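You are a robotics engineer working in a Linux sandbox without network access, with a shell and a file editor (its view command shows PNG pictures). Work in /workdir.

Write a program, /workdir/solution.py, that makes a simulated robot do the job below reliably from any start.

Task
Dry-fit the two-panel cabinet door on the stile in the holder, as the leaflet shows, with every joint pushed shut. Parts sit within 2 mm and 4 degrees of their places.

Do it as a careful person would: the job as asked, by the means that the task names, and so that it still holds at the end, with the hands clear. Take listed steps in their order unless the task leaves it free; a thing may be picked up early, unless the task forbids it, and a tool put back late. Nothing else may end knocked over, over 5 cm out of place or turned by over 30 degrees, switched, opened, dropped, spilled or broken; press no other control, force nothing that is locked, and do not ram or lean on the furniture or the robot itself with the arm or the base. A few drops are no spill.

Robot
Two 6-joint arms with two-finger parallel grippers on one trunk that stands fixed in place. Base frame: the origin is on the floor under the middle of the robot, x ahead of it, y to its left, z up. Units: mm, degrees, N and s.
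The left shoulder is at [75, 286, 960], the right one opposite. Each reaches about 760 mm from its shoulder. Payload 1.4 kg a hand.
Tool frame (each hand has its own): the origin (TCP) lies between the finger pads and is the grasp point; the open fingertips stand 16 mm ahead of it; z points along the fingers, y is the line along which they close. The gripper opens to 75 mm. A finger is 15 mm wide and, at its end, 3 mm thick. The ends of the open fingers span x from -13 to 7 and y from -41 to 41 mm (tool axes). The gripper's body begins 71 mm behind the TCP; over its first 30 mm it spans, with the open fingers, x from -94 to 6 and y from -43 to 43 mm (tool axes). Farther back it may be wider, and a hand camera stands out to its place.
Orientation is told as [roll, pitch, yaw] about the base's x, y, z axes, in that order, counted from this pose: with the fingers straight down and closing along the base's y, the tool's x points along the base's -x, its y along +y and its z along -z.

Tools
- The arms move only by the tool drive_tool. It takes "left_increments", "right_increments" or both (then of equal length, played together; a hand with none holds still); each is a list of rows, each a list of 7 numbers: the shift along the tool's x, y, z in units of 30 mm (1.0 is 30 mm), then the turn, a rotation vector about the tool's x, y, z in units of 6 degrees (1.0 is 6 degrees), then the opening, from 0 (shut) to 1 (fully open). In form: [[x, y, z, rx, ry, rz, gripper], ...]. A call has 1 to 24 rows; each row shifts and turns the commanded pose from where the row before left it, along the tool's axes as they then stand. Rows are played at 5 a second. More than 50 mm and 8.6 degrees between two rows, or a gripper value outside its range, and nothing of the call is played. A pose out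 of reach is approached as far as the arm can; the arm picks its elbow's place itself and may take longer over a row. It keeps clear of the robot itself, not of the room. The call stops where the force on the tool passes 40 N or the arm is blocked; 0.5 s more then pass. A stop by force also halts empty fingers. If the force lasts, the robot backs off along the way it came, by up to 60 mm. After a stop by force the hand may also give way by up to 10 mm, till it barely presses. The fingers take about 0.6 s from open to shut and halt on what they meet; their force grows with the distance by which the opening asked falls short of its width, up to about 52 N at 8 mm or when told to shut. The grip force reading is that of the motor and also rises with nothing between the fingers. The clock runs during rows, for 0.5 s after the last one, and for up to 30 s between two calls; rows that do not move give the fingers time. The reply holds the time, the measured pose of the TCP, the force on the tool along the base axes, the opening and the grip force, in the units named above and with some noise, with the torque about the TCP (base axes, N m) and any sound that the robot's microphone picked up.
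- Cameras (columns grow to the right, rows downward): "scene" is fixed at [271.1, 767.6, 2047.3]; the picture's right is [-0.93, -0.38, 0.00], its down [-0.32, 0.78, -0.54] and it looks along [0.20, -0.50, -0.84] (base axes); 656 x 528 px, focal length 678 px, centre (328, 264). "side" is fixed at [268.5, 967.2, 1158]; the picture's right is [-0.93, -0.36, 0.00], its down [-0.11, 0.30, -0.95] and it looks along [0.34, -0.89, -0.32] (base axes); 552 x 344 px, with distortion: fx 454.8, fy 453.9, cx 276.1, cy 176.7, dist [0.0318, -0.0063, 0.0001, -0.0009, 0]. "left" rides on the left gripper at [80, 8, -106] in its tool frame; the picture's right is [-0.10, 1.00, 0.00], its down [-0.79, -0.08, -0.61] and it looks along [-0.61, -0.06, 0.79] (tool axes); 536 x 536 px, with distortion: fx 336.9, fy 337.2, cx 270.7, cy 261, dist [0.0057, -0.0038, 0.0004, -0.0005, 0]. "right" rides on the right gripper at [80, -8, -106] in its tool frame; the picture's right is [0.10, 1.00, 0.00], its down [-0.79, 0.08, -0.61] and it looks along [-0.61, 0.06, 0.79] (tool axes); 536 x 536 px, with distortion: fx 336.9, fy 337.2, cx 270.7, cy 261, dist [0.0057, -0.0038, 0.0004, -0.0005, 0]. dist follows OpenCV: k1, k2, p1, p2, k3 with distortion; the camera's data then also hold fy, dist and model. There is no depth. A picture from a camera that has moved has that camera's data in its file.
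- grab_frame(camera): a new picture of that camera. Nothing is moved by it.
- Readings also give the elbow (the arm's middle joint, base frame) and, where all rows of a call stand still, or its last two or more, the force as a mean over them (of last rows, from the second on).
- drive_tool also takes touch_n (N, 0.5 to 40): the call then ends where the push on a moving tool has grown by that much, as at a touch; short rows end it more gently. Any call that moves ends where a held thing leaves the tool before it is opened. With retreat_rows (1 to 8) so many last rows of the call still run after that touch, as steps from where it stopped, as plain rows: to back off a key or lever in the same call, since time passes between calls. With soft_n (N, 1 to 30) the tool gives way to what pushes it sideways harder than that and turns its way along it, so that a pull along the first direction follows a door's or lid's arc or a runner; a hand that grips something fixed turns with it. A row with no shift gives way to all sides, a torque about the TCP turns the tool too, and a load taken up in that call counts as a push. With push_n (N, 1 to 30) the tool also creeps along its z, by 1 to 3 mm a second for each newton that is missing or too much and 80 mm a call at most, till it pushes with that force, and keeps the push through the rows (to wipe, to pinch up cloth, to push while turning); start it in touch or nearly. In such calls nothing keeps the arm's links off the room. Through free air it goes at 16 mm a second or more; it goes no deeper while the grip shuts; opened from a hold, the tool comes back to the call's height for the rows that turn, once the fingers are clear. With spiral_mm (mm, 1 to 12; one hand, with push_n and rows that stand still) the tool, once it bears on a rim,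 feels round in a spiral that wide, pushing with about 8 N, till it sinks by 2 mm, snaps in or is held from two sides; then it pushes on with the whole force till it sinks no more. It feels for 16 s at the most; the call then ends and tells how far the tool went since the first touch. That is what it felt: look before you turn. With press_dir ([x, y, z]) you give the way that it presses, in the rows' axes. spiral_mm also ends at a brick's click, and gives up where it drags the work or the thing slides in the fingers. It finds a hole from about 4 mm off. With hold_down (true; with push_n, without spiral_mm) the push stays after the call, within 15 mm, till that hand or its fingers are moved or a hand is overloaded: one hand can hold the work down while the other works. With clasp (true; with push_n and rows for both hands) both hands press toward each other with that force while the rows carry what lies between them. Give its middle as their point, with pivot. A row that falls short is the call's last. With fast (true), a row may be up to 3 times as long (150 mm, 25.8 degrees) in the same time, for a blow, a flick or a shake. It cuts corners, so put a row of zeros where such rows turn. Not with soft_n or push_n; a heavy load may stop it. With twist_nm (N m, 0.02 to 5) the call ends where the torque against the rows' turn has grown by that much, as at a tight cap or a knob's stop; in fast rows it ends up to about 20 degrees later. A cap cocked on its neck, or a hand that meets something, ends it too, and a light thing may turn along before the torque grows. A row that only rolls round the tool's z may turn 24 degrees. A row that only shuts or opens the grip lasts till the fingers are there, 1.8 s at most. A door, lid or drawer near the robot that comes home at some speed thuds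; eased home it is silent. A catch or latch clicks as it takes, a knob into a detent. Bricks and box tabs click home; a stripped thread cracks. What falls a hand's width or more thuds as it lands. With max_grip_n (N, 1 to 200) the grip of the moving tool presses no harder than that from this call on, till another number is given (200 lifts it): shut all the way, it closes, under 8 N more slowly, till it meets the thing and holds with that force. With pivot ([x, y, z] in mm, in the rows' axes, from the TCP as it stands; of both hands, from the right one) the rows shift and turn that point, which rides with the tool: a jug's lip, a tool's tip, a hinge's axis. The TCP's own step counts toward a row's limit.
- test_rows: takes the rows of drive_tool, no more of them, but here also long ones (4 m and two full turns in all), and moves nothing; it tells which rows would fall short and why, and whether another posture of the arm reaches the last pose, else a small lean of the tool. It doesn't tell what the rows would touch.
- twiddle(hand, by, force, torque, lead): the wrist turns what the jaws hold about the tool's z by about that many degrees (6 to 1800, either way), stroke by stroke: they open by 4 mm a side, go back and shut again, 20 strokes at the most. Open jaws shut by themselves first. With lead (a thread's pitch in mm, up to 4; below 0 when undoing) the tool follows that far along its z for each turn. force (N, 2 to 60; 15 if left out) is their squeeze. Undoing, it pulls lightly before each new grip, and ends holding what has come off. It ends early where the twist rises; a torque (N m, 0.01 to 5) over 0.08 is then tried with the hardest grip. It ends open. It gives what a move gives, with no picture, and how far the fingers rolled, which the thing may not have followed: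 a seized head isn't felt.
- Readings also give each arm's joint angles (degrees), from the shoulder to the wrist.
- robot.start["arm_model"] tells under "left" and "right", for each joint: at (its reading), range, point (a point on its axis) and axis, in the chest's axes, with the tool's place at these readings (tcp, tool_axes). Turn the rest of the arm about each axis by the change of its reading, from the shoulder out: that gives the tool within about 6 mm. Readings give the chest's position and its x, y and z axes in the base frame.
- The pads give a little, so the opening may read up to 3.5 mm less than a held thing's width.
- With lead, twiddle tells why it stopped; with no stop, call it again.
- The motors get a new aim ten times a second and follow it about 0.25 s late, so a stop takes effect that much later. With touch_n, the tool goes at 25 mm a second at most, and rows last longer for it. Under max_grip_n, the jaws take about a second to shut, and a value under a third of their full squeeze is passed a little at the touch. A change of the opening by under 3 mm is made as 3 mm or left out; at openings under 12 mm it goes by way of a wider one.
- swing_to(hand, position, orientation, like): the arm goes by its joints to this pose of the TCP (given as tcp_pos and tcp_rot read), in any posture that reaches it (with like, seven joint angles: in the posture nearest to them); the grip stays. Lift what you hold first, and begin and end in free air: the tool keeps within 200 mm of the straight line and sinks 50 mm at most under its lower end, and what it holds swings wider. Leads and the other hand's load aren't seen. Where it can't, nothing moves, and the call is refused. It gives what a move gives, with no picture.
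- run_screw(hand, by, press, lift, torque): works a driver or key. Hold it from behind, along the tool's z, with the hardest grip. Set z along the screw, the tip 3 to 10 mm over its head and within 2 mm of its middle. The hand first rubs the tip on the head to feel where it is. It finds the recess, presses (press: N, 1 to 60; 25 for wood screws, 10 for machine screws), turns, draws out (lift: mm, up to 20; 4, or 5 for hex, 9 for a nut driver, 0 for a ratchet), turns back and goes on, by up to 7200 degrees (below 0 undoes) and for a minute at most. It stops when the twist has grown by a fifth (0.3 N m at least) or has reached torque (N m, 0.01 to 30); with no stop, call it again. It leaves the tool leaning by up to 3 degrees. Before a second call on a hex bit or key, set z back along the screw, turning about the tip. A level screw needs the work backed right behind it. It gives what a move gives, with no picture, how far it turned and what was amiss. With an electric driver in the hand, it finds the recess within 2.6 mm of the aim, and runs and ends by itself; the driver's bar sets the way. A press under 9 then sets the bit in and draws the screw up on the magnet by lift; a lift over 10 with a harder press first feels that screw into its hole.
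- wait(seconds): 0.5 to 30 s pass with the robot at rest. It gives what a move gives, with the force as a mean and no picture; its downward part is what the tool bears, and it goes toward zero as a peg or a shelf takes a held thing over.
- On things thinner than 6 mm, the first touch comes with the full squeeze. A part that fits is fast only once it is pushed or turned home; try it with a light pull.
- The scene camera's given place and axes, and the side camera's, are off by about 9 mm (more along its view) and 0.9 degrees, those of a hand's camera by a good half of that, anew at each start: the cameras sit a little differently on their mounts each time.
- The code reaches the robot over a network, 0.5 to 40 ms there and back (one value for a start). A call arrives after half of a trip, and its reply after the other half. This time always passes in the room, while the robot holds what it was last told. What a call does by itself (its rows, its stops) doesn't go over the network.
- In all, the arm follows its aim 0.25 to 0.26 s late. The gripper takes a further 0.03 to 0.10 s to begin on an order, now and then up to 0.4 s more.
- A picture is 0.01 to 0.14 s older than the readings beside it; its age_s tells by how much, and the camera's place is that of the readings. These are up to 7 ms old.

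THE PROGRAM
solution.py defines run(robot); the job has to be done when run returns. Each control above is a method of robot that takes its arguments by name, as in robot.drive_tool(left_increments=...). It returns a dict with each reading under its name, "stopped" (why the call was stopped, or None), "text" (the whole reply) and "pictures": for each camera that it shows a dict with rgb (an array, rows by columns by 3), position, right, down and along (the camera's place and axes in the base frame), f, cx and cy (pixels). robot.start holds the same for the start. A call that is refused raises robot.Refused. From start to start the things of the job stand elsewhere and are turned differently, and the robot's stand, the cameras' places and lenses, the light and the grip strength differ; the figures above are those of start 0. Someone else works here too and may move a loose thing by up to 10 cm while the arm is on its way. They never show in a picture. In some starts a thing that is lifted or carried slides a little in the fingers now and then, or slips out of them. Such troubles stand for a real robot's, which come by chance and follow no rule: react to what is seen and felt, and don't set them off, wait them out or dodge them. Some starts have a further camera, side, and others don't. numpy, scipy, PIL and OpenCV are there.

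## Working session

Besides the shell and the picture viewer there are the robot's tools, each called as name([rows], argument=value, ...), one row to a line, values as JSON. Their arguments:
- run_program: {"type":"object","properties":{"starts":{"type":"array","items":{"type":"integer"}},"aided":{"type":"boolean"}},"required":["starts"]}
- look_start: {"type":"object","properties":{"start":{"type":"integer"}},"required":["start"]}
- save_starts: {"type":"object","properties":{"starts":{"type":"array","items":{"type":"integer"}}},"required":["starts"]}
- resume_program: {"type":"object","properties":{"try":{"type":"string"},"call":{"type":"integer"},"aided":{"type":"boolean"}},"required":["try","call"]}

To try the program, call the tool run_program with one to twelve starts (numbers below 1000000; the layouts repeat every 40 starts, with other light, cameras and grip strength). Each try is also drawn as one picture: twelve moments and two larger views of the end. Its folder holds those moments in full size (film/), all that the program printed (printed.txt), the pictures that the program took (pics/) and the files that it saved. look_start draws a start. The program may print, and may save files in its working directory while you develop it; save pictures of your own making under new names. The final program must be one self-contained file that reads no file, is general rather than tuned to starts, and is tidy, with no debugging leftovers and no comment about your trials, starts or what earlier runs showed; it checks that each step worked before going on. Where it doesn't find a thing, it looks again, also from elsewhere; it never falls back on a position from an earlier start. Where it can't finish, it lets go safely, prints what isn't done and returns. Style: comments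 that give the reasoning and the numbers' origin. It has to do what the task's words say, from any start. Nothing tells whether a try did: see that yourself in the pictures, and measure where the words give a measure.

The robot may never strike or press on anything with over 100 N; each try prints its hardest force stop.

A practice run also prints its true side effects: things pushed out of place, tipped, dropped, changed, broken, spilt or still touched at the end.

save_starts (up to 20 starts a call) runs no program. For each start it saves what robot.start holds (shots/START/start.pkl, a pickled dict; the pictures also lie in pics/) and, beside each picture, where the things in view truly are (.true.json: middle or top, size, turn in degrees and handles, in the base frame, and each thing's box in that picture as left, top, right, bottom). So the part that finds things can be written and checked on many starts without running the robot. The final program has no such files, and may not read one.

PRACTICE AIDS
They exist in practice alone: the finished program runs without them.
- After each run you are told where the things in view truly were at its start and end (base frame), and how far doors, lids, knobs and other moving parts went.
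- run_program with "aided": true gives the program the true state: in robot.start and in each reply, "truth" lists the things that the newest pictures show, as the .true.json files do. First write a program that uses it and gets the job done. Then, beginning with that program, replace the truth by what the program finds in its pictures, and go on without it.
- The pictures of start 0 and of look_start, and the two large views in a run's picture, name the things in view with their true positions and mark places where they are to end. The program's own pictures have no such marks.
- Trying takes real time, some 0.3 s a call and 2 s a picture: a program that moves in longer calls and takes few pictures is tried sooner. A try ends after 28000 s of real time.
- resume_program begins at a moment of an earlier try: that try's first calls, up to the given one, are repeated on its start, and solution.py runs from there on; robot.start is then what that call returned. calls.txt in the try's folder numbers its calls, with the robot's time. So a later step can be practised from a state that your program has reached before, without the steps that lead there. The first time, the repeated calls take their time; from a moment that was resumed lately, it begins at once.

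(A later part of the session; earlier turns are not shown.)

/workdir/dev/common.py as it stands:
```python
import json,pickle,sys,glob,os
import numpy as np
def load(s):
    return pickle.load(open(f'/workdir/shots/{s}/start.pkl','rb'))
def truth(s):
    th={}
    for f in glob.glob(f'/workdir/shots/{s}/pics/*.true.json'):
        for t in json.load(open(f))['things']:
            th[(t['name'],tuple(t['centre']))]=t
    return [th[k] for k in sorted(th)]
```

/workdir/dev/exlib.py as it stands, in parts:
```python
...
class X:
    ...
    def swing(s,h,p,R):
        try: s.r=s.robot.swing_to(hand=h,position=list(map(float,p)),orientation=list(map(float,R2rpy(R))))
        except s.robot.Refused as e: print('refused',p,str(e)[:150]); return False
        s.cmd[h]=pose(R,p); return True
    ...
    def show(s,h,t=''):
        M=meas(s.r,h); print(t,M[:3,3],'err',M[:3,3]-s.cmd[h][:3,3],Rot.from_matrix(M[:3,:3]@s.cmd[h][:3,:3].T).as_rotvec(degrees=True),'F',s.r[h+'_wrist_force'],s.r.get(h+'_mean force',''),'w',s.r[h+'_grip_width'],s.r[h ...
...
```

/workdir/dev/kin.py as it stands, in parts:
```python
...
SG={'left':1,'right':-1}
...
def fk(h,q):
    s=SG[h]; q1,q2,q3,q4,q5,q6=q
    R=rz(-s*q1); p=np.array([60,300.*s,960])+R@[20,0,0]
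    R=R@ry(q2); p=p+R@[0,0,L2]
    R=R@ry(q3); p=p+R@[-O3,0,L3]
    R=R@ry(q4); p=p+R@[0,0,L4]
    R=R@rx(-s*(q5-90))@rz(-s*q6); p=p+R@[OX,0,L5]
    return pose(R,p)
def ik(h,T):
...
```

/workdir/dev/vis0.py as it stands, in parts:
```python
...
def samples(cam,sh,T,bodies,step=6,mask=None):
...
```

run_program(starts=[10,36], aided=true)

```text
start 10: the program ran to its end; ended at 206 s after 318 calls; force stops 1, the hardest at 41 N; side effects: none; picture: runs/006_start10/film.png
truly, at the start (base frame, mm): door stile middle [462.0, 114.0, 750.0], turned -91.0 degrees; narrow rail middle [471.0, 339.0, 750.0], turned -84.0 degrees; wide rail middle [487.0, 417.0, 750.0], turned -94.0 degrees; narrow rail middle [552.0, 557.0, 750.0], turned -112.0 degrees; beech tenon middle [418.0, -165.0, 765.0], turned -112.0 degrees; beech tenon middle [393.0, -226.0, 765.0], turned -112.0 degrees; beech tenon middle [465.0, -184.0, 765.0], turned -112.0 degrees; beech tenon middle [440.0, -245.0, 765.0], turned -112.0 degrees; beech tenon middle [511.0, -203.0, 765.0], turned -112.0 degrees; beech tenon middle [486.0, -264.0, 765.0], turned -112.0 degrees; door panel middle [675.0, -217.0, 818.0], turned -88.0 degrees; door panel middle [731.0, -216.0, 818.0], turned -88.0 degrees; door stile middle [343.0, 134.0, 762.0], turned -91.0 degrees; tenon block middle [452.0, -215.0, 749.0], turned -112.0 degrees
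truly, at the end (base frame, mm): door stile middle [462.0, 114.0, 750.0], turned -91.0 degrees; narrow rail middle [471.0, 339.0, 750.0], turned -84.0 degrees; wide rail middle [487.0, 417.0, 750.0], turned -94.0 degrees; narrow rail middle [552.0, 557.0, 750.0], turned -112.0 degrees; beech tenon middle [418.0, -165.0, 765.0], turned -112.0 degrees; beech tenon middle [393.0, -226.0, 765.0], turned -112.0 degrees; beech tenon middle [465.0, -184.0, 765.0], turned -112.0 degrees; beech tenon middle [440.0, -245.0, 765.0], turned -112.0 degrees; beech tenon middle [511.0, -203.0, 765.0], turned -112.0 degrees; beech tenon middle [486.0, -264.0, 765.0], turned -112.0 degrees; door panel middle [675.0, -217.0, 818.0], turned -88.0 degrees; door panel middle [731.0, -216.0, 818.0], turned -88.0 degrees; door stile middle [343.0, 134.0, 762.0], turned -91.0 degrees; leaflet middle [904.0, 380.0, 873.0], turned -92.0 degrees; tenon block middle [452.0, -215.0, 749.0], turned -112.0 degrees
press [562.9 198.2 822.4] err [ 0.9 -1.8  5.4] [-0.1 -0.1 -0.2] F [0.1, 0.0, 0.8] [0.22, -0.28, 1.62] w 0.0 38.8 183.3 
press [562.8 198.2 813. ] err [ 0.8 -1.8  4. ] [-0.1 -0.1 -0.2] F [-0.4, 0.1, 1.1] [0.15, -0.32, 1.62] w 0.0 38.5 184.7 
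press [562.3 199.3 807.7] err [ 0.3 -0.7  6.7] [-0.1 -0.2 -0.1] F [-0.9, -0.7, 2.6] [-1.21, -0.22, 4.18] w 0.0 39.0 186.1 
press [562.  199.4 806.8] err [ 0.  -0.6 13.8] [-0.1 -0.2 -0.1] F [-3.8, 0.1, 7.4] [-4.17, 0.57, 8.51] w 0.0 38.3 187.4 
press [562.2 199.5 806. ] err [ 0.2 -0.5 21. ] [-0.1 -0.2 -0.2] F [-9.0, 0.7, 12.2] [-8.38, 1.11, 12.67] w 0.0 38.6 188.8 
press [562.  199.4 805.2] err [ 0.  -0.6 28.2] [-0.  -0.2 -0.1] F [-12.8, 2.1, 15.8] [-14.17, 2.43, 16.38] w 0.0 38.1 190.1 
press [562.  199.3 804.3] err [ 0.  -0.7 35.3] [ 0.3 -0.3 -0. ] F [-14.3, 2.4, 20.1] [-15.28, 2.28, 20.69] w 0.0 38.6 191.5 
press [562.  198.8 803.7] err [ 0.  -1.2 42.7] [ 0.6 -0.4 -0. ] F [-18.0, 2.3, 24.1] [-18.22, 2.53, 24.92] w 0.0 38.9 192.8 
press [562.2 198.8 802.9] err [ 0.2 -1.2 49.9] [ 0.9 -0.5  0. ] F [-21.4, 2.8, 29.1] [-22.62, 3.3, 29.24] w 0.0 38.5 194.2 
press [559.4 197.6 807.4] err [-2.6 -2.4 62.4] [ 1.6  0.5 -0.2] F [1.8, -1.1, 1.0]  w 0.0 0.1 195.2 stopped in row 3 (left hand): the force on the tool passed its limit at 41 N (the readings are from after the stop); the commanded pose is now the measured one
press [565.6 196.4 807. ] err [ 3.6 -3.6 70. ] [ 1.2 -1.2 -0.1] F [-3.8, 0.3, 8.2] [-4.13, -0.16, 8.62] w 0.0 0.0 196.6 
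press [565.3 196.5 806.1] err [ 3.3 -3.5 77.1] [ 1.2 -1.2 -0.1] F [-7.3, 0.9, 11.3] [-8.07, 0.67, 12.15] w 0.0 0.0 198.0 
press [565.1 196.1 807.8] err [ 3.1 -3.9 62.8] [ 1.2 -1.2 -0.1] F [-1.6, -0.5, 3.0] [-0.8, -0.11, 1.5] w 0.0 0.0 199.3 
press [558.9 199.2 809.8] err [-3.1 -0.8 48.8] [ 1.6  0.5 -0.1] F [0.1, -0.4, -1.8] [-0.14, -0.61, -2.83] w 0.0 0.1 200.7 
press [560.4 198.7 828.2] err [-1.6 -1.3 51.2] [ 1.5 -0.  -0. ] F [1.0, -0.8, -0.9] [1.51, -0.56, -2.32] w 0.0 0.0 202.0 
press [560.4 198.6 844.5] err [-1.6 -1.4 51.5] [ 1.5  0.1 -0. ] F [1.9, -0.8, -1.2] [1.08, -0.37, -2.57] w 0.0 0.1 203.4 
press [561.1 197.2 860.3] err [-0.9 -2.8 51.3] [ 1.4  0.3 -0.1] F [-0.2, 0.7, 0.0] [-1.22, 0.69, -2.19] w 0.0 0.0 204.7 
press [561.1 197.3 876.3] err [-0.9 -2.7 51.3] [ 1.4  0.2 -0.1] F [-0.5, 0.8, -0.7] [0.22, 0.14, -2.09] w 0.0 0.0 206.1

start 36: the program ran to its end; ended at 200 s after 318 calls; force stops 0; side effects: none; picture: runs/006_start36/film.png
truly, at the start (base frame, mm): door stile middle [488.0, -104.0, 750.0], turned -83.0 degrees; narrow rail middle [424.0, 133.0, 750.0], turned -83.0 degrees; wide rail middle [510.0, 212.0, 750.0], turned -90.0 degrees; narrow rail middle [479.0, 326.0, 750.0], turned -65.0 degrees; beech tenon middle [377.0, -353.0, 765.0], turned -86.0 degrees; beech tenon middle [381.0, -419.0, 765.0], turned -86.0 degrees; beech tenon middle [427.0, -350.0, 765.0], turned -86.0 degrees; beech tenon middle [431.0, -415.0, 765.0], turned -86.0 degrees; beech tenon middle [477.0, -346.0, 765.0], turned -86.0 degrees; beech tenon middle [481.0, -412.0, 765.0], turned -86.0 degrees; door panel middle [697.0, -314.0, 818.0], turned -77.0 degrees; door panel middle [751.0, -301.0, 818.0], turned -77.0 degrees;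 door stile middle [597.0, -110.0, 774.0], turned -90.0 degrees; tenon block middle [429.0, -382.0, 749.0], turned -86.0 degrees
truly, at the end (base frame, mm): door stile middle [488.0, -104.0, 750.0], turned -83.0 degrees; narrow rail middle [424.0, 133.0, 750.0], turned -83.0 degrees; wide rail middle [510.0, 212.0, 750.0], turned -90.0 degrees; narrow rail middle [479.0, 326.0, 750.0], turned -65.0 degrees; beech tenon middle [377.0, -353.0, 765.0], turned -86.0 degrees; beech tenon middle [381.0, -419.0, 765.0], turned -86.0 degrees; beech tenon middle [427.0, -350.0, 765.0], turned -86.0 degrees; beech tenon middle [431.0, -415.0, 765.0], turned -86.0 degrees; beech tenon middle [477.0, -346.0, 765.0], turned -86.0 degrees; beech tenon middle [481.0, -412.0, 765.0], turned -86.0 degrees; door panel middle [697.0, -314.0, 818.0], turned -77.0 degrees; door panel middle [751.0, -301.0, 818.0], turned -77.0 degrees; door stile middle [597.0, -110.0, 774.0], turned -90.0 degrees; leaflet middle [760.0, 175.0, 873.0], turned -91.0 degrees; tenon block middle [429.0, -382.0, 749.0], turned -86.0 degrees; panel stand middle [727.0, -307.0, 753.0], turned -77.0 degrees
press [562.4   0.5 821. ] err [0.4 0.5 4. ] [-0.1 -0.2  0. ] F [-0.8, 0.0, 0.8] [-1.83, 1.62, 1.66] w 0.0 45.3 177.8 
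press [562.3  -0.1 817.5] err [ 0.3 -0.1  8.5] [ 0.  -0.2  0.1] F [0.8, 0.0, 2.7] [-0.77, 0.16, 3.28] w 0.0 46.0 179.1 
press [562.7   0.2 816.8] err [ 0.7  0.2 15.8] [ 0.  -0.3  0.1] F [-1.4, 1.0, 4.6] [-3.19, 2.15, 5.26] w 0.0 45.7 180.4 
press [563.1   0.9 816.1] err [ 1.1  0.9 23.1] [ 0.6 -0.9  0.4] F [-2.1, 0.6, 7.3] [-1.24, -0.1, 7.92] w 0.0 46.4 181.7 
press [563.3   1.3 815.1] err [ 1.3  1.3 30.1] [ 0.8 -0.9  0.3] F [-7.4, 4.2, 10.1] [-9.03, 4.86, 10.19] w 0.0 45.7 183.1 
press [562.9   0.7 814.5] err [ 0.9  0.7 37.5] [ 1.3 -1.4  0.5] F [-6.7, 2.3, 12.8] [-6.73, 2.32, 12.67] w 0.0 45.2 184.4 
press [562.8   0.4 813.9] err [ 0.8  0.4 44.9] [ 1.9 -1.9  0.5] F [-6.7, 2.2, 13.5] [-6.55, 0.89, 15.49] w 0.0 45.6 185.7 
press [562.8   0.5 812.9] err [ 0.8  0.5 51.9] [ 2.1 -1.8  0.4] F [-12.1, 4.5, 16.9] [-13.56, 5.76, 16.93] w 0.0 45.8 187.0 
press [562.7   0.3 811.9] err [ 0.7  0.3 58.9] [ 2.5 -2.   0.5] F [-15.4, 6.3, 19.9] [-15.28, 6.29, 20.0] w 0.0 45.8 188.3 
press [563.8  -0.7 811.3] err [ 1.8 -0.7 66.3] [ 3.2 -2.7  0.3] F [-15.1, 6.3, 22.3] [-15.89, 5.55, 22.05] w 0.0 45.7 189.7 
press [563.8  -1.  810.4] err [ 1.8 -1.  73.4] [ 3.8 -3.1  0.6] F [-17.1, 6.1, 25.0] [-17.47, 5.75, 24.34] w 0.0 45.2 191.0 
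press [564.3  -2.  809.7] err [ 2.3 -2.  80.7] [ 4.2 -3.4  0.6] F [-19.4, 5.3, 26.5] [-20.07, 7.29, 26.44] w 0.0 45.1 192.3 
press [564.5  -1.9 811.3] err [ 2.5 -1.9 66.3] [ 4.2 -3.4  0.6] F [-11.7, 1.3, 21.1] [-10.74, 0.42, 21.37] w 0.0 45.4 193.6 
press [564.8  -1.8 812.9] err [ 2.8 -1.8 51.9] [ 3.9 -3.3  0.5] F [-6.1, -1.4, 17.4] [-5.53, -1.62, 15.9] w 0.0 45.6 194.9 
press [565.   -1.7 814.6] err [ 3.  -1.7 37.6] [ 2.5 -2.9  0.2] F [-4.2, -1.2, 11.2] [-4.0, -0.94, 10.53] w 0.0 45.7 196.3 
press [565.3  -1.1 816.5] err [ 3.3 -1.1 23.5] [ 1.4 -2.2  0.1] F [-1.8, -0.8, 5.2] [-1.49, -1.34, 5.2] w 0.0 45.6 197.6 
press [565.4  -0.7 818. ] err [ 3.4 -0.7  9. ] [ 0.8 -1.7  0.4] F [-1.8, -0.1, 1.4] [-1.34, 0.42, 0.23] w 0.0 46.2 198.9 
press [560.1   1.7 819.1] err [-1.9  1.7 -5.9] [1.1 0.4 0.1] F [-1.0, 0.5, -1.0] [-0.48, 0.14, -2.22] w 0.0 46.1 200.2
```

```bash
mkdir -p /workdir/src; cd /workdir/src; cat > a_geometry.py <<'E'
import itertools
import warnings

import cv2
import numpy as np
from scipy.spatial import ConvexHull
from scipy.spatial.transform import Rotation

# ---------------------------------------------------------------------------
# Poses: 4 x 4 matrices, millimetres and degrees
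# ---------------------------------------------------------------------------

DEG = np.pi / 180
EYE = np.eye(3)
X, Y, Z = EYE
DOWN = np.diag([-1.0, 1.0, -1.0])       # the tool's axes at roll = pitch = yaw = 0


def turn(axis, angle):
    """Rotation by an angle, or by an array of angles, about base axis 0, 1 or 2."""
    angle = np.asarray(angle, float) * DEG
    i, j = (axis + 1) % 3, (axis + 2) % 3
    R = np.zeros(angle.shape + (3, 3))
    R[..., axis, axis] = 1
    R[..., i, i] = R[..., j, j] = np.cos(angle)
    R[..., j, i] = np.sin(angle)
    R[..., i, j] = -np.sin(angle)
    return R


def rx(angle):
    return turn(0, angle)


def ry(angle):
    return turn(1, angle)


def rz(angle):
    return turn(2, angle)


def pose(R=EYE, p=(0, 0, 0)):
    R, p = np.asarray(R, float), np.asarray(p, float)
    T = np.zeros(np.broadcast_shapes(R.shape[:-2], p.shape[:-1]) + (4, 4))
    T[..., :3, :3], T[..., :3, 3], T[..., 3, 3] = R, p, 1
    return T


def shift(x=0.0, y=0.0, z=0.0):
    return pose(EYE, np.stack(np.broadcast_arrays(x, y, z), -1))


def inv(T):
    Rt = np.swapaxes(T[..., :3, :3], -1, -2)
    return pose(Rt, -(Rt @ T[..., :3, 3:])[..., 0])


def apply(T, points):
    """Points (n x 3, or a single one) carried by a pose or by a stack of poses."""
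    points = np.asarray(points, float)
    if points.ndim == 1:
        return T[..., :3, :3] @ points + T[..., :3, 3]
    return points @ np.swapaxes(T[..., :3, :3], -1, -2) + T[..., None, :3, 3]


def exp6(v):
    """The pose for a shift v[:3] and a rotation vector v[3:]."""
    v = np.asarray(v, float)
    return pose(Rotation.from_rotvec(v[..., 3:], degrees=True).as_matrix(), v[..., :3])


def log6(T):
    turned = Rotation.from_matrix(T[..., :3, :3]).as_rotvec(degrees=True)
    return np.concatenate([T[..., :3, 3], turned], -1)


def about(point, R):
    """The motion that turns the room by R about a point."""
    return pose(R, point - R @ point)


def norm(v):
    return np.linalg.norm(v, axis=-1)


def unit(v):
    return v / np.maximum(norm(v), 1e-9)[..., None]


def angle_between(a, b):
    return np.arccos(np.clip((unit(a) * unit(b)).sum(-1), -1, 1)) / DEG


def grid(*axes):
    """Every combination of the given values, one array for each axis."""
    return [a.ravel().astype(float) for a in np.meshgrid(*axes, indexing="ij")]
E
cat > b_shapes.py <<'E'


# ---------------------------------------------------------------------------
# Shapes: convex pieces (what hides and what collides) and edges (what is seen)
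# ---------------------------------------------------------------------------

TABLE = 740.0                           # height of the bench top
MORTISES = (-157.5, 0.0, 157.5)         # along a stile, from its middle
BAYS = (-81.5, 81.5)                    # middles of the two panels along a stile


def corners(lo, hi):
    return np.array(list(itertools.product(*zip(lo, hi))), float)


class Shape:
    """Edges are kept as sample points, each with its tangent and the normals of its two faces."""

    def __init__(self, spacing=4.0):
        self.spacing = spacing
        self.hulls, self.planes, self.rows = [], [], []

    def solid(self, points):
        hull = ConvexHull(points)
        self.hulls.append(np.asarray(points, float)[hull.vertices])
        self.planes.append(np.unique(hull.equations.round(4), axis=0))
        return self

    def edge(self, a, b, n1, n2, into=(0, 0, 0)):
        """`into` points from the rim of a mortise or groove into that darker hollow."""
        a, b = np.array(a, float), np.array(b, float)
        count = max(round(norm(b - a) / self.spacing), 1)
        for t in (np.arange(count) + 0.5) / count:
            self.rows.append([a + t * (b - a), (b - a) / count, n1, n2, into])

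    def box(self, lo, hi):
        ends = np.array([lo, hi], float)
        for k, u, v in itertools.product(range(3), (0, 1), (0, 1)):
            i, j = (k + 1) % 3, (k + 2) % 3
            a = ends[0].copy()
            a[i], a[j] = ends[u, i], ends[v, j]
            b = a.copy()
            b[k] = ends[1, k]
            self.edge(a, b, EYE[i] * (2 * u - 1), EYE[j] * (2 * v - 1))
        return self.solid(corners(lo, hi))

    def hollow(self, x0, x1, half_width, z):
        """The rim of a mortise or groove in the face at height z."""
        normal = Z * np.sign(z)
        for side in (-1, 1):
            y = side * half_width
            self.edge((x0, y, z), (x1, y, z), normal, normal, -side * Y)
        for x, into in ((x0, X), (x1, -X)):
            self.edge((x, -half_width, z), (x, half_width, z), normal, normal, into)

    def done(self):
        rows = np.array(self.rows, float).reshape(-1, 5, 3)
        self.point, self.step, self.n1, self.n2, self.into = np.swapaxes(rows, 0, 1)
        self.vertices = np.vstack(self.hulls)
        self.lo, self.hi = self.vertices.min(0), self.vertices.max(0)
        return self


def stile_shape():
    """x along the stile, y through its thickness, the mortises in the +z face."""
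    shape = Shape().box((-180, -10, -22.5), (180, 10, 22.5))
    for x in MORTISES:
        shape.hollow(x - 10.4, x + 10.4, 4.25, 22.5)
    for x in BAYS:
        shape.hollow(x - 61.5, x + 61.5, 3.45, 22.5)
    return shape.done()


def rail_shape(width, grooves):
    """x across the rail, y through its thickness, z along it; a single groove is on +x."""
    shape, half = Shape(3.0), width / 2
    shape.solid(corners((-half, -10, -65), (half, 10, 65)))
    for sx, sy in itertools.product((-1, 1), (-1, 1)):
        shape.edge((sx * half, sy * 10, -65), (sx * half, sy * 10, 65), sx * X, sy * Y)
        lip, floor = (3.45 * sy, sx * (half - 8.6)) if sx in grooves else (0, None)
        if lip:
            shape.edge((sx * half, lip, -65), (sx * half, lip, 65), sx * X, sx * X, -sy * Y)
        for sz in (-1, 1):
            z, end = 65 * sz, sz * Z
            shape.edge((0, sy * 10, z), (sx * half, sy * 10, z), sy * Y, end)
            shape.edge((sx * half, lip, z), (sx * half, sy * 10, z), sx * X, end)
            if lip:
                shape.edge((floor, lip, z), (sx * half, lip, z), end, end)
                shape.edge((floor, 0, z), (floor, lip, z), end, end)
    for z in (-65, 65):
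        shape.hollow(-10.4, 10.4, 4.25, z)
    return shape.done()


def holder_shape():
    """The origin is where the middle of the seated stile is; the plate's top is 22.5 below."""
    shape, floor = Shape(5.0), -22.5
    shape.box((-197.5, -45, floor - 12), (197.5, 45, floor))
    for s in (-1, 1):
        x0, x1 = sorted((80.4 * s, 140 * s))
        shape.box((x0, 10.4, floor), (x1, 33.7, floor + 30))
        shape.box((x0, -33.7, floor), (x1, -10.4, floor + 30))
        x0, x1 = sorted((181.2 * s, 195.4 * s))
        shape.box((x0, -30, floor), (x1, 30, floor + 15.8))
    return shape.done()


def block_shape(*size, spacing=4.0):
    half = np.array(size) / 2
    return Shape(spacing).box(-half, half).done()


STILE = stile_shape()
NARROW_RAIL = rail_shape(45, (1,))
WIDE_RAIL = rail_shape(56, (-1, 1))
HOLDER = holder_shape()
PANEL = block_shape(121, 6, 144)
BLOCK = block_shape(116, 140, 18)
STAND = block_shape(150, 100, 26)
TENON = block_shape(20, 8, 39, spacing=2.0)


class Body:
    def __init__(self, name, shape, T):
        self.name, self.shape, self.T = name, shape, T
E
cat > c_vision.py <<'E'


# ---------------------------------------------------------------------------
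# Vision: the edges of known shapes are laid onto the edges in the pictures
# ---------------------------------------------------------------------------

class View:
    """One picture, with the best present estimate T of its camera's pose."""

    def __init__(self, picture):
        self.rgb = picture["rgb"]
        self.f = np.array([picture["f"], picture.get("fy", picture["f"])])
        self.centre = np.array([picture["cx"], picture["cy"]]) - 0.5
        self.dist = np.array(picture.get("dist", np.zeros(5)), float)
        u, _, v = np.linalg.svd(np.array([picture[k] for k in ("right", "down", "along")]).T)
        self.T = pose(u @ v, picture["position"])
        self.screens = []               # parts of the robot that may stand in the way
        # Brightness and two colour differences: shaded wood is no brighter than the bench,
        # but warmer.
        r, g, b = cv2.split(cv2.GaussianBlur(self.rgb.astype(np.float32), (0, 0), 0.7))
        self.channels = cv2.merge([(r + g + b) / 3, r - b, (r + b) / 2 - g])
        self.slopes = [cv2.Sobel(self.channels, -1, *d, scale=1 / 8) for d in ((1, 0), (0, 1))]

    def project(self, points):
        Q = (points - self.T[:3, 3]) @ self.T[:3, :3]
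        depth = np.maximum(Q[..., 2], 1.0)
        x, y = Q[..., 0] / depth, Q[..., 1] / depth
        r = np.minimum(x * x + y * y, 2)
        k1, k2, p1, p2, _ = self.dist
        k = 1 + k1 * r + k2 * r * r
        return np.stack([x * k + 2 * p1 * x * y + p2 * (r + 2 * x * x),
                         y * k + 2 * p2 * x * y + p1 * (r + 2 * y * y)], -1) * self.f + self.centre

    def shows(self, points, border=3):
        uv = self.project(points)
        size = np.array(self.rgb.shape[1::-1])
        ahead = (points - self.T[:3, 3]) @ self.T[:3, 2] > 25
        return ahead & ((uv > border) & (uv < size - 1 - border)).all(-1)


def first_hit(eye, points, bodies, grow=-0.15):
    """Where each ray from the eye first meets a body; 1 is the place of the ray's point."""
    first = np.full(len(points), np.inf)
    for body in bodies:
        back = inv(body.T)
        origin = apply(back, eye)
        rays = apply(back, points) - origin
        for planes in body.shape.planes:
            height = planes[:, :3] @ origin + planes[:, 3] - grow
            rate = rays @ planes[:, :3].T
            t = -height / np.where(np.abs(rate) < 1e-9, 1e-9, rate)
            enter = np.where(rate <= -1e-9, t, -np.inf).max(1)
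            leave = np.where(rate > -1e-9, t, np.inf).min(1)
            first = np.where((enter < leave) & (enter > 0), np.minimum(first, enter), first)
    return first


class Edges:
    """The edge samples of one body that one view should show."""

    def __init__(self, view, body, scene):
        self.view, self.body = view, body
        shape, T, eye = body.shape, body.T, view.T[:3, 3]
        sight = unit(apply(inv(T), eye) - shape.point)
        facing1, facing2 = (sight * shape.n1).sum(1), (sight * shape.n2).sum(1)
        rim = shape.into.any(1)
        P = apply(T, shape.point)
        keep = (np.maximum(facing1, facing2) > np.where(rim, 0.2, 0.02)) & view.shows(P)
        # A face seen at a grazing angle has two edges on top of each other; the inner one goes.
        keep &= ~((np.minimum(facing1, facing2) > 0) & (np.minimum(facing1, facing2) < 0.04))
        index = np.flatnonzero(keep)
        solids = scene if body in scene else scene + [body]
        index = index[(first_hit(eye, P[index], solids) > 1)
                      & (first_hit(eye, P[index], view.screens, 0.8) > 1)]
        self.P, R = P[index], T[:3, :3]
        self.local = shape.point[index]
        self.uv = view.project(self.P)
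        along = view.project(self.P + shape.step[index] @ R.T) - self.uv
        self.normal = unit(along[:, ::-1] * [1, -1])
        self.rate = np.stack([((view.project(self.P + 0.1 * e) - self.uv) * self.normal).sum(1) * 10
                              for e in EYE], 1)
        # The normal is made to point off the wood: out of the outline, or into a hollow.
        outward = np.where(rim[index, None], shape.into[index], (shape.n1 + shape.n2)[index]) @ R.T
        flip = np.where((self.rate * outward).sum(1) < 0, -1, 1)[:, None]
        self.normal, self.rate = self.normal * flip, self.rate * flip
        outline = np.minimum(facing1, facing2)[index] <= 0
        beside = self.P + unit(self.rate) * (2.5 / np.maximum(norm(self.rate), 0.1))[:, None]
        to_bench = (TABLE - eye[2]) / np.minimum(beside[:, 2] - eye[2], -1e-6)
        on_bench = (to_bench < 4) & np.isinf(first_hit(eye, beside, solids))
        self.darker_outside = rim[index] | (outline & on_bench)
        self.weight = np.minimum(norm(along) / 4, 1) * np.where(rim[index] | outline, 1.0, 0.6)

    def profiles(self, offsets):
        """Edge strength across each sample, at the given offsets in pixels."""
        if not len(self.P):
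            return np.zeros((0, len(offsets)))
        where = (self.uv[:, None] + offsets[:, None] * self.normal[:, None]).astype(np.float32)
        gx, gy = [cv2.remap(g, where, None, cv2.INTER_LINEAR) for g in self.view.slopes]
        nx, ny = self.normal.T.astype(np.float32)[:, :, None, None]
        across = gx * nx + gy * ny
        strength = norm(across)
        wrong = norm(gy * nx - gx * ny) > 0.5 * strength
        wrong |= self.darker_outside[:, None] & (across[..., 0] + across[..., 1] > 0)
        return np.where(wrong, 0.1 * strength, strength)


class Freedom:
    """Views and bodies that may be off together: by spread @ x in a frame, with x ~ N(0, 1)."""

    def __init__(self, members, frame, spread):
        spread = np.array(spread, float)
        self.members, self.frame = members, frame.copy()
        self.spread = np.diag(spread)[:, spread > 0] if spread.ndim == 1 else spread
        self.x = np.zeros(self.spread.shape[1])

    def motion(self):
        return self.frame @ exp6(self.spread @ self.x) @ inv(self.frame)

    def jacobian(self, edges):
        sign = (edges.body in self.members) - (edges.view in self.members)
        R, origin = self.frame[:3, :3], self.frame[:3, 3]
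        turning = np.cross(edges.P - origin, edges.rate) * DEG
        return sign * np.hstack([edges.rate @ R, turning @ R]) @ self.spread


def on_bench(body, mm, degrees):
    return Freedom([body], pose(EYE, body.T[:3, 3]), [mm, mm, 0, 0, 0, degrees])


def in_space(member, mm, degrees):
    return Freedom([member], member.T, [mm] * 3 + [degrees] * 3)


class Fit:
    """Moves the members of the freedoms to where the edges of `bodies` match the views best."""

    STEP = 0.5                          # pixels between two samples of a profile
    CLUSTER = 0.2                       # neighbouring samples err together, so each counts less

    def __init__(self, views, bodies, scene, freedoms, reach=12):
        self.views, self.bodies, self.scene, self.freedoms = views, bodies, scene, freedoms
        self.origin = {m: m.T for f in freedoms for m in f.members}
        self.x = np.zeros(sum(len(f.x) for f in freedoms))
        self.rng = np.random.default_rng(0)
        while reach > 5:
            self.improve(reach, starts=40)
            reach = reach / 2.5
        self.improve(4)
        self.improve(2.5)

    def place(self, x):
        self.x, at = x, 0
        for member, T in self.origin.items():
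            member.T = T
        for freedom in self.freedoms:
            freedom.x = x[at:at + len(freedom.x)]
            at += len(freedom.x)
            motion = freedom.motion()
            for member in freedom.members:
                member.T = motion @ member.T

    def improve(self, reach, starts=1):
        """One linearised round: find the peaks across all edges, then the x that meets most."""
        self.edges = [Edges(v, b, self.scene) for v in self.views for b in self.bodies]
        offsets = np.arange(-int(reach) - 1, int(reach) + 1.01, self.STEP)
        profile = np.vstack([e.profiles(offsets) for e in self.edges])
        weight = np.concatenate([e.weight for e in self.edges])
        size = len(self.x)
        self.matched, self.information, self.score = np.zeros(len(weight)), np.eye(size), 0.0
        if not len(weight):
            return
        J = np.vstack([np.hstack([f.jacobian(e) for f in self.freedoms] + [e.P[:, :0]])
                       for e in self.edges])
        peak_at, peak_trust = self.nearest_peaks(profile, offsets)
        rows = np.arange(len(weight))

        def lookup(dx):
            moved = dx @ J.T
            column = np.clip((moved - offsets[0]) / self.STEP + 0.5, 0, len(offsets) - 1).astype(int)
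            return peak_at[rows, column] - moved, peak_trust[rows, column] * weight

        def merit(dx, width):
            miss, trust = lookup(dx)
            prior = ((self.x + dx) ** 2).sum(1) / 2
            return (trust / (1 + (miss / width) ** 2)).sum(1) - prior / 0.6

        dx, widths = np.zeros((1, size)), (1.2, 0.8, 0.6, 0.5)
        if starts > 1 and size:
            # Starting guesses follow the prior, cut down to what the profiles can tell.
            spread = np.eye(size) + J.T @ (J * weight[:, None]) / weight.sum() * 12 / reach ** 2
            dx = self.rng.normal(size=(1200, size)) @ np.linalg.cholesky(np.linalg.inv(spread)).T
            dx[0] = 0
            rank = merit(dx, 1 + reach / 12)
            rank[0] = np.inf
            dx = dx[np.argsort(-rank)[:starts]]
            widths = np.geomspace(1 + reach / 8, 0.7, 7)
        for width in widths:
            miss, trust = lookup(dx)
            w = trust / (1 + (miss / (1.5 * width)) ** 2) ** 2 * self.CLUSTER / width ** 2
            H = np.swapaxes(J * w[:, :, None], 1, 2) @ J + np.eye(size)
            dx = dx + np.linalg.solve(H, ((w * miss) @ J - self.x - dx)[..., None])[..., 0]
        merits = merit(dx, 0.9)
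        best = int(np.argmax(merits))
        miss, trust = lookup(dx[best:best + 1])
        self.matched = (trust / (1 + (miss / 1.2) ** 4))[0]
        self.information, self.score = H[best], merits[best]
        self.place(self.x + dx[best])

    def nearest_peaks(self, profile, offsets):
        """For each offset the most attractive peak near it, and how far to trust that peak."""
        left, mid, right = profile[:, :-2], profile[:, 1:-1], profile[:, 2:]
        height = np.where((mid >= left) & (mid > right) & (mid > 2.5), mid, 0)
        place = offsets[1:-1] + self.STEP / 2 * (left - right) / np.minimum(left - 2 * mid + right,
                                                                            -1e-6)
        # Wood grain gives slopes of up to about 5 levels a pixel, true edges mostly over 12.
        trust = np.minimum(height / 12, 1) ** 1.5 * np.sqrt(
            height / np.maximum(cv2.dilate(height, np.ones((1, 13))), 1e-6))
        order = np.argsort(-height, axis=1)[:, :min(2 + len(offsets) // 10, 10)]
        place, trust = (np.take_along_axis(a, order, 1)[:, None] for a in (place, trust))
        pick = (trust / (1.5 + np.abs(place - offsets[:, None]))).argmax(2)
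        return (np.take_along_axis(place[:, 0], pick, 1), np.take_along_axis(trust[:, 0], pick, 1))

    def support(self, bodies=None, view=None):
        """The share of the expected edge length that was found, and that length in samples."""
        found = expected = at = 0
        for e in self.edges:
            if (bodies is None or e.body in bodies) and view in (None, e.view):
                found += self.matched[at:at + len(e.weight)].sum()
                expected += e.weight.sum()
            at += len(e.weight)
        return found / max(expected, 1e-6), expected

    def covariance(self, freedom):
        """Of the freedom's shift and turn, in its own frame."""
        at = sum(len(f.x) for f in self.freedoms[:self.freedoms.index(freedom)])
        part = slice(at, at + len(freedom.x))
        return freedom.spread @ np.linalg.inv(self.information)[part, part] @ freedom.spread.T
E
cat > /workdir/dev/core.py <<'E'
import glob,sys,pickle,json,time,os
_src=''.join(open(f).read() for f in sorted(glob.glob('/workdir/src/[a-z]_*.py')))
exec(compile(_src,'/workdir/dev/all.py','exec')); open('/workdir/dev/all.py','w').write(_src)
from common import load,truth
np.set_printoptions(precision=1,suppress=True,linewidth=170)
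def draw(v,bodies,scene=None,k=1,im=None,col=(0,255,0)):
    if im is None: im=cv2.resize(v.rgb[:,:,::-1],None,fx=k,fy=k,interpolation=cv2.INTER_CUBIC)
    for b in bodies:
        e=Edges(v,b,bodies if scene is None else scene)
        for u in e.uv: cv2.circle(im,(int((u[0]+.5)*k),int((u[1]+.5)*k)),1 if k>1 else 0,col,-1)
    return im
def mosaic(ims,n,path='/workdir/dev/m.png'):
    h=max(i.shape[0] for i in ims); w=max(i.shape[1] for i in ims)
    ims=[np.pad(i,((0,h-i.shape[0]),(0,w-i.shape[1]),(0,0))) for i in ims]
    while len(ims)%n: ims.append(np.zeros_like(ims[0]))
    cv2.imwrite(path,np.vstack([np.hstack(ims[i:i+n]) for i in range(0,len(ims),n)]))
def truth_bodies(tr):
    B=[]
    for t in tr:
        sh={'door stile':STILE,'narrow rail':NARROW_RAIL,'wide rail':WIDE_RAIL,'door panel':PANEL,'tenon block':BLOCK,'panel stand':STAND,'beech tenon':TENON}.get(t['name'])
        if sh is None: continue
        c=list(t['centre'])
        if sh is STILE and t['tilt']==0: c[2]+=.5
        B.append(Body(t['name'],sh,pose(rz(t['yaw'])@rx(90 if t['tilt']==90 else 0),c)))
    return B
E
cat > /workdir/dev/t4.py <<'E'
from core import *
import kin
def fingers(T,w):
    out=[]
    for s in (-1,1):
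        P=[(7,0,16),(7,3,16),(-10,0,16),(-10,3,16),(7,0,-10),(7,8,-10),(-30,0,-65),(-30,30,-65),(-94,0,-65),(-94,30,-65),(-50,0,-10)]
        out.append(Body('f',Shape().solid([(x,s*(w/2+y),z) for x,y,z in P]).done(),T))
    out.append(Body('b',Shape().solid(corners((-94,-80,-110),(6,80,-62))).done(),T)); return out
for run,hold in (('006_start10',(597,90)),('006_start36',(597,-110))):
    L=pickle.load(open(f'/workdir/runs/{run}/log.pkl','rb'))
    B=truth_bodies(L[0]['truth'])+[Body('holder',HOLDER,pose(rz(-90),[*hold,774.5]))]
    use=[b for b in B if b.shape in(STILE,HOLDER,WIDE_RAIL,NARROW_RAIL,BLOCK)]
    out=[];ims=[];t0=time.time()
    for g in L:
        if g['tag'] in('','wall'): continue
        h=g['cam']; v=View(g['pic']); T0=v.T.copy(); q=np.delete(g['r'][h+'_joint angles'],2); Tt=kin.fk(h,q)
        v.screens=fingers(Tt,g['r'][h+'_grip_width'])
        fr=Freedom([v]+v.screens,Tt@shift(-44,0,-166),[6,6,6,3,3,3])
        f=Fit([v],use,B,[fr],reach=50)
        g['T0']=T0; g['T']=v.T; g['sup']=f.support(); g['cov']=f.covariance(fr); g['q']=q; g['frame']=fr.frame
        out.append(g)
        if g['sup'][0]<.55 and len(ims)<12: ims.append(draw(v,use,B))
    print(run,time.time()-t0,np.sort([g['sup'][0] for g in out])[::4]*100)
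    pickle.dump([{k:v for k,v in g.items() if k!='pic'} for g in out],open(f'cal_{run}.pkl','wb'))
    if ims: mosaic(ims,4)
E
cd /workdir/dev; export OMP_NUM_THREADS=1; python3 t4.py
```

```text
006_start10 31.036436319351196 [22.1 64.2 68.1 68.4 69.8 71.7 72.9 73.6 74.  74.5 74.8 75.2 76.  76.4 77.  77.4 77.9 78.4 78.5 78.9 79.4 79.7 79.9 80.4 80.6 80.9 81.1 81.5 81.8 82.1 82.3 82.9 83.4
 83.6 84.3 87. ]
006_start36 37.80283236503601 [14.8 17.  18.1 20.2 20.6 20.9 47.7 68.7 70.2 70.7 71.6 72.1 72.5 74.2 74.5 74.9 76.1 76.7 77.4 77.9 78.3 78.7 78.9 79.  79.4 79.8 80.3 80.7 81.  81.3 81.5 82.  82.3
 82.6 83.5 85.1]
```

```bash
cd /workdir/dev; cat > t5.py <<'E'
from core import *
import kin
from scipy.optimize import least_squares
np.set_printoptions(precision=2)
def chain(h,q):
    s=kin.SG[h]; ax=[];pt=[]
    R=rz(-s*q[0]); p=np.array([60,300.*s,960]); ax.append(-s*Z); pt.append(p)
    p=p+R@[20,0,0]; ax.append(R@Y); pt.append(p); R=R@ry(q[1]); p=p+R@[0,0,264]
    ax.append(R@Y); pt.append(p); R=R@ry(q[2]); p=p+R@[-60,0,245]
    ax.append(R@Y); pt.append(p); R=R@ry(q[3]); p=p+R@[0,0,74.2]
    ax.append(-s*R@X); pt.append(p); R=R@rx(-s*(q[4]-90)); ax.append(-s*R@Z); pt.append(p); R=R@rz(-s*q[5])
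    return np.array(ax),np.array(pt),pose(R,p+R@[44,0,166])
def jac(h,q):
    ax,pt,T=chain(h,q); return np.vstack([np.cross(ax,T[:3,3]-pt).T/1000,ax.T])
def grav(h,q):
    ax,pt,T=chain(h,q)
    M=[(1,1.4,(pt[1]+pt[2])/2),(2,1.0,(pt[2]+pt[3])/2),(3,.45,(pt[3]+pt[4])/2),(4,.4,apply(T,[-44,0,-150])),(5,.7,apply(T,[-44,0,-90]))]
    return np.array([sum(ax[j]@np.cross(c-pt[j],-Z*m*9.81)/1000 for k,m,c in M if k>=j) for j in range(6)])
if __name__=='__main__':
  for run in ('006_start10','006_start36'):
    L=pickle.load(open(f'cal_{run}.pkl','rb'))
    for h in ('left','right'):
        G=[g for g in L if g['cam']==h and g['sup'][0]>.62 and g['tag']!='press']
        M0=np.mean([log6(inv(kin.fk(h,g['q']))@g['T0']) for g in G],0); M=exp6(M0)
        for g in G: g['tg']=grav(h,g['q']); g['W']=np.linalg.cholesky(np.linalg.inv(g['cov']+np.diag([.5,.5,.5,.15,.15,.15])**2)).T
        def pred(x,g): 
            q=g['q']+x[:6]+x[12:18]*g['tg']+x[18:24]*np.tanh(g['tg']/.05)
            return kin.fk(h,q)@M@exp6(x[6:12])
        def res(x,sig): return np.r_[np.concatenate([g['W']@log6(inv(g['frame'])@g['T']@inv(pred(x,g))@g['frame']) for g in G]),x/sig]
        print(run,h,len(G),M0)
        for name,sig in (('off',[3]*6+[4]*3+[.5]*3+[1e-4]*12),('+sag',[3]*6+[4]*3+[.5]*3+[2]*6+[1e-4]*6),('+play',[3]*6+[4]*3+[.5]*3+[2]*6+[1]*6)):
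            x=least_squares(res,np.zeros(24),args=(np.array(sig),),loss='soft_l1').x
            E=np.array([log6(inv(pred(x,g)@inv(M))@g['T']@inv(M)) for g in G])
            print(' ',name,'rms',np.sqrt((E**2).mean(0)),'\n     off',x[:6],'mount',x[6:12],'\n     sag',x[12:18],'play',x[18:24])
        Q=np.array([kin.ik(h,g['T']@inv(M@exp6(x[6:12])))[0]-kin.ik(h,pred(x,g)@inv(M@exp6(x[6:12])))[0] for g in G]); print('  joint resid',np.median(abs(Q),0)*1.48)
E
python3 t5.py
```

```text
006_start10 left 61 [  79.37    7.85 -105.25  -28.4   -31.43   91.8 ]
  off rms [3.16 2.91 2.08 0.24 0.4  0.31] 
     off [-1.21  1.66 -2.57  3.96 -1.53 -0.83] mount [-1.7  -0.35  3.74 -0.26 -0.29 -0.1 ] 
     sag [-0. -0. -0.  0. -0. -0.] play [-0.  0. -0.  0. -0.  0.]
  +sag rms [2.84 2.48 1.86 0.31 0.44 0.32] 
     off [-1.18  2.46 -1.26  3.66 -1.55 -0.79] mount [-1.6   0.05  3.13 -0.24 -0.27 -0.09] 
     sag [ 0.   -0.07 -0.25  0.33 -0.51  0.  ] play [ 0.  0. -0.  0.  0.  0.]
  +play rms [2.81 2.42 1.85 0.32 0.45 0.35] 
     off [-1.18  2.25 -1.16  3.3  -1.55 -0.78] mount [-1.58 -0.05  3.23 -0.27 -0.25 -0.08] 
     sag [ 0.   -0.07 -0.25  0.36 -1.45  0.  ] play [ 0.    0.2  -0.12  0.38  0.23  0.  ]
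  joint resid [0.36 1.04 2.2  1.59 0.3  0.43]
006_start10 right 61 [  79.43   -7.63 -106.13  -30.5   -27.73   81.15]
  off rms [4.87 3.35 3.13 0.32 0.6  0.47] 
     off [-0.48  3.1  -4.16  5.9   1.55 -1.07] mount [ 5.38 -0.25  1.23  0.09 -0.14 -0.33] 
     sag [-0. -0. -0.  0.  0.  0.] play [-0.  0. -0.  0.  0.  0.]
  +sag rms [4.41 2.93 3.09 0.3  0.63 0.47] 
     off [-0.46  2.97 -1.32  5.27  1.58 -1.02] mount [ 5.4  -1.49  2.2   0.1  -0.14 -0.33] 
     sag [-0.    0.   -0.54  1.41  0.34  0.  ] play [ 0.  0. -0.  0.  0.  0.]
  +play rms [4.44 2.95 3.08 0.3  0.63 0.47] 
     off [-0.46  2.72 -1.12  5.17  1.57 -1.02] mount [ 5.38 -1.51  2.26  0.07 -0.15 -0.34] 
     sag [ 0.    0.01 -0.55  1.36 -0.13 -0.  ] play [ 0.    0.23 -0.12  0.15  0.12  0.  ]
  joint resid [0.31 0.88 1.92 1.51 0.19 0.44]
006_start36 left 54 [  79.98    8.07 -105.85  -28.47  -31.38   91.74]
  off rms [4.53 8.08 3.71 0.93 0.82 0.43] 
     off [-1.64  3.2  -4.63  8.22 -0.96 -0.66] mount [ 0.14 -2.26 -3.19  0.21 -0.25 -0.17] 
     sag [-0. -0. -0.  0.  0.  0.] play [-0.  0. -0.  0.  0.  0.]
  +sag rms [4.37 7.83 3.77 0.92 0.82 0.45] 
     off [-1.64  3.92 -2.52  7.86 -0.92 -0.66] mount [ 0.07 -2.21 -3.42  0.24 -0.35 -0.23] 
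     sag [ 0.   -0.06 -0.39  0.4  -0.02  0.  ] play [ 0.  0. -0.  0.  0.  0.]
  +play rms [4.38 7.83 3.77 0.92 0.82 0.45] 
     off [-1.65  3.65 -2.34  7.63 -0.91 -0.66] mount [ 0.08 -2.27 -3.42  0.24 -0.35 -0.23] 
     sag [ 0.   -0.06 -0.38  0.41 -0.45 -0.  ] play [-0.    0.27 -0.21  0.21  0.11  0.  ]
  joint resid [0.66 1.75 3.   1.79 0.69 0.89]
006_start36 right 63 [  79.42   -8.07 -106.06  -30.6   -27.77   81.05]
  off rms [2.26 2.85 1.62 0.25 0.26 0.29] 
     off [ 0.17  1.27 -1.56  2.84  1.63 -3.1 ] mount [ 1.63 -1.16 -0.85  0.24 -0.37 -0.55] 
     sag [-0. -0.  0.  0.  0. -0.] play [ 0.  0. -0.  0.  0.  0.]
  +sag rms [1.93 2.47 1.58 0.28 0.26 0.29] 
     off [ 0.14  1.66 -0.92  2.35  1.65 -3.15] mount [ 1.82 -1.11 -1.24  0.26 -0.34 -0.53] 
     sag [ 0.   -0.03 -0.13  0.76 -0.06  0.  ] play [ 0.  0. -0.  0.  0.  0.]
  +play rms [1.93 2.47 1.59 0.28 0.26 0.29] 
     off [ 0.14  1.52 -0.72  2.26  1.64 -3.15] mount [ 1.82 -1.1  -1.25  0.26 -0.34 -0.53] 
     sag [ 0.   -0.03 -0.15  0.73 -0.26  0.  ] play [-0.    0.15 -0.08  0.11  0.04  0.  ]
  joint resid [0.38 0.68 1.3  1.16 0.31 0.74]
```

```bash
cd /workdir/dev; cat > t6.py <<'E'
from t5 import *
def MOUNT(h):
    s=kin.SG[h]; p=np.array([80,8.*s,-106]); a=unit(-p); r=unit(np.cross(Z,-a)*[1,1,0]); r=r*np.sign(r[1]); return pose(np.array([r,np.cross(a,r),a]).T,p)
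if __name__=='__main__':
 for run in ('006_start10','006_start36'):
    L=pickle.load(open(f'cal_{run}.pkl','rb'))
    for h in ('left','right'):
        G=[g for g in L if g['cam']==h and g['sup'][0]>.62 and g['tag']!='press']
        M=MOUNT(h)
        A=np.array([log6(inv(kin.fk(h,g['q'])@M)@g['T0']) for g in G]); print(run,h,'cam vs reading',np.median(A,0),A.std(0))
        for g in G: g['q']=kin.ik(h,g['T0']@inv(M))[0]; g['tg']=grav(h,g['q']); g['W']=np.linalg.cholesky(np.linalg.inv(g['cov']+np.diag([.5,.5,.5,.15,.15,.15])**2)).T
        qm=np.mean([g['q'] for g in G],0)
        def pred(x,g): 
            q=g['q']+x[:6]+x[12:18]*g['tg']+x[18:24]*(g['q']-qm)/57+x[30:36]*((g['q']-qm)/57)**2
            return exp6(x[24:30])@kin.fk(h,q)@M@exp6(x[6:12])
        def res(x,sig): return np.r_[np.concatenate([g['W']@log6(inv(g['frame'])@g['T']@inv(pred(x,g))@g['frame']) for g in G]),x/sig]
        b=[3]*6+[4]*3+[.5]*3; n=[1e-4]*6
        for name,sig in (('off',b+n*4),('base',b+n*2+[20,20,20,1,1,1]+n),('lin',b+n+[3]*6+n*2),('all',b+[1]*6+[3]*6+[20,20,20,1,1,1]+[2]*6)):
            x=least_squares(res,np.zeros(36),args=(np.array(sig),),loss='soft_l1').x
            E=np.array([log6(inv(pred(x,g)@inv(M))@g['T']@inv(M)) for g in G])
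            print(' ',name,'mad',np.median(abs(E),0)*1.48,'off',x[:6],'mount',x[6:12],*[(nm,x[i:i+6]) for nm,i in(('sag',12),('lin',18),('base',24),('quad',30)) if sig[i]>.01])
E
python3 t6.py | sed 's/array//g'
```

```text
006_start10 left cam vs reading [-0.04  0.06  0.98 -0.58 -0.   -0.08] [0.34 0.29 0.3  0.08 0.06 0.05]
  off mad [2.82 2.44 1.89 0.23 0.35 0.3 ] off [-1.21  1.56 -2.49  3.99 -1.45 -0.81] mount [-1.71 -0.45  4.16 -0.26 -0.33 -0.12]
  base mad [0.97 0.96 0.85 0.23 0.16 0.21] off [-0.42  0.96 -0.42  3.29 -1.58  0.15] mount [-2.19  1.81  0.84 -0.22 -0.23 -0.08] ('base', ([23.2 ,  6.74, -4.07,  0.12, -0.79, -0.14]))
  lin mad [1.99 1.74 1.8  0.2  0.37 0.21] off [-1.14  1.82 -3.09  4.37 -1.45 -0.76] mount [-1.11 -1.39  4.59 -0.23 -0.29 -0.12] ('lin', ([ 0.1 ,  0.78,  1.37,  0.72,  0.24, -0.07]))
  all mad [1.11 0.85 0.53 0.14 0.11 0.18] off [-0.51  2.07  0.21  2.98 -1.58  0.14] mount [-2.06  0.9   2.29 -0.19 -0.24 -0.09] ('sag', ([ 0.  , -0.13, -0.06,  0.65,  1.97,  0.  ])) ('lin', ([ 0.39,  1.05, -0.17, -0.04,  0.79, -0.02])) ('base', ([27.75,  4.18, -2.82,  0.01, -1.03, -0.15])) ('quad', ([ 0.33, -0.45,  0.18, -0.09,  0.15, -0.03]))
006_start10 right cam vs reading [ 0.32  0.57  0.24 -0.52 -0.15  0.11] [0.26 0.33 0.29 0.07 0.07 0.06]
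  off mad [3.28 3.07 2.32 0.29 0.25 0.21] off [-0.52  3.09 -4.11  5.81  1.49 -1.12] mount [ 5.59 -0.21  1.14  0.15 -0.14 -0.33]
  base mad [1.12 0.79 0.78 0.23 0.15 0.16] off [-0.02  0.81 -0.3   4.51  0.78 -0.11] mount [ 6.41 -0.2  -1.16  0.12 -0.18 -0.33] ('base', ([ 25.7 , -12.43,  -5.73,  -0.79,  -0.72,   0.18]))
  lin mad [2.16 1.42 1.78 0.41 0.37 0.29] off [-0.48  3.44 -4.75  6.16  1.59 -1.02] mount [ 5.57 -0.84  0.69  0.08 -0.1  -0.28] ('lin', ([-0.91,  1.47,  1.78,  0.25, -0.36, -0.09]))
  all mad [1.05 0.95 0.66 0.14 0.13 0.16] off [ 0.   -1.92  1.21  4.83  0.91 -0.05] mount [ 6.26 -0.38 -0.94  0.09 -0.2  -0.34] ('sag', ([ 0.  ,  0.33, -0.35,  0.59,  0.08, -0.  ])) ('lin', ([-0.12, -1.77,  0.07, -0.06, -0.69, -0.03])) ('base', ([37.02, -1.23, -6.37, -0.13, -1.38,  0.23])) ('quad', ([-0.  ,  0.52,  0.13, -0.2 ,  0.06, -0.03]))
006_start36 left cam vs reading [ 0.26 -0.17  0.09 -0.6   0.09 -0.11] [0.83 0.48 0.35 0.06 0.07 0.06]
  off mad [5.02 4.37 2.69 0.62 0.59 0.41] off [-1.64  3.35 -5.01  8.52 -0.99 -0.67] mount [ 0.4  -2.69 -3.11  0.19 -0.26 -0.19]
  base mad [1.37 1.13 1.26 0.2  0.28 0.3 ] off [ 0.38  0.97 -0.68  6.58 -0.64  1.45] mount [-1.17 -1.11 -9.38  0.3  -0.12 -0.09] ('base', ([25.22, 14.38, -2.37,  0.36, -0.12, -0.22]))
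  lin mad [3.21 3.92 2.36 0.5  0.73 0.7 ] off [-1.69  4.91 -5.79  7.8  -0.98 -0.63] mount [ -0.26   1.75 -10.83   0.08  -0.33  -0.19] ('lin', ([-2.09, -0.6 ,  0.51,  0.16, -0.83, -0.06]))
  all mad [1.51 0.76 1.1  0.23 0.31 0.22] off [ 0.39 -2.83  1.15  6.73 -0.49  1.44] mount [ -1.13  -0.23 -10.28   0.3   -0.14  -0.1 ] ('sag', ([ 0.  ,  0.35, -0.22, -0.06, -0.54,  0.  ])) ('lin', ([ 0.1 , -2.96, -0.8 , -0.55, -0.6 , -0.02])) ('base', ([31.74,  6.62, -4.33,  0.  , -0.37, -0.25])) ('quad', ([-0.11,  0.66,  0.32,  0.08, -0.06, -0.02]))
006_start36 right cam vs reading [-0.14  0.42  0.32 -0.62 -0.08  0.04] [0.29 0.34 0.27 0.07 0.06 0.05]
  off mad [2.6  2.58 1.85 0.26 0.26 0.27] off [ 0.21  1.32 -1.6   2.92  1.57 -3.08] mount [ 1.47 -1.1  -0.79  0.19 -0.39 -0.54]
  base mad [1.49 1.24 0.95 0.15 0.27 0.26] off [ 0.53 -0.03  0.41  2.24  1.05 -2.34] mount [ 1.04  0.39 -3.86  0.11 -0.39 -0.46] ('base', ([ 13.3 , -14.16,  -5.08,  -0.86,  -0.25,   0.17]))
  lin mad [1.74 2.13 1.69 0.33 0.2  0.41] off [ 0.15  1.86 -2.02  2.81  1.6  -3.12] mount [ 1.74 -0.15 -2.79  0.13 -0.35 -0.51] ('lin', ([-0.91,  0.09,  0.67,  0.2 , -0.23,  0.16]))
  all mad [1.49 1.33 0.86 0.23 0.19 0.21] off [ 0.41 -2.86  0.14  3.32  0.93 -2.32] mount [ 1.31  1.36 -4.86  0.11 -0.41 -0.5 ] ('sag', ([-0.  ,  0.25,  0.08, -0.51, -0.06, -0.  ])) ('lin', ([-0.03, -1.51, -0.5 , -1.09, -0.4 ,  0.06])) ('base', ([ 22.48,  -8.48, -10.61,  -0.62,  -0.63,   0.22])) ('quad', ([ 0.67, -0.19,  0.27, -0.14, -0.07, -0.04]))
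```

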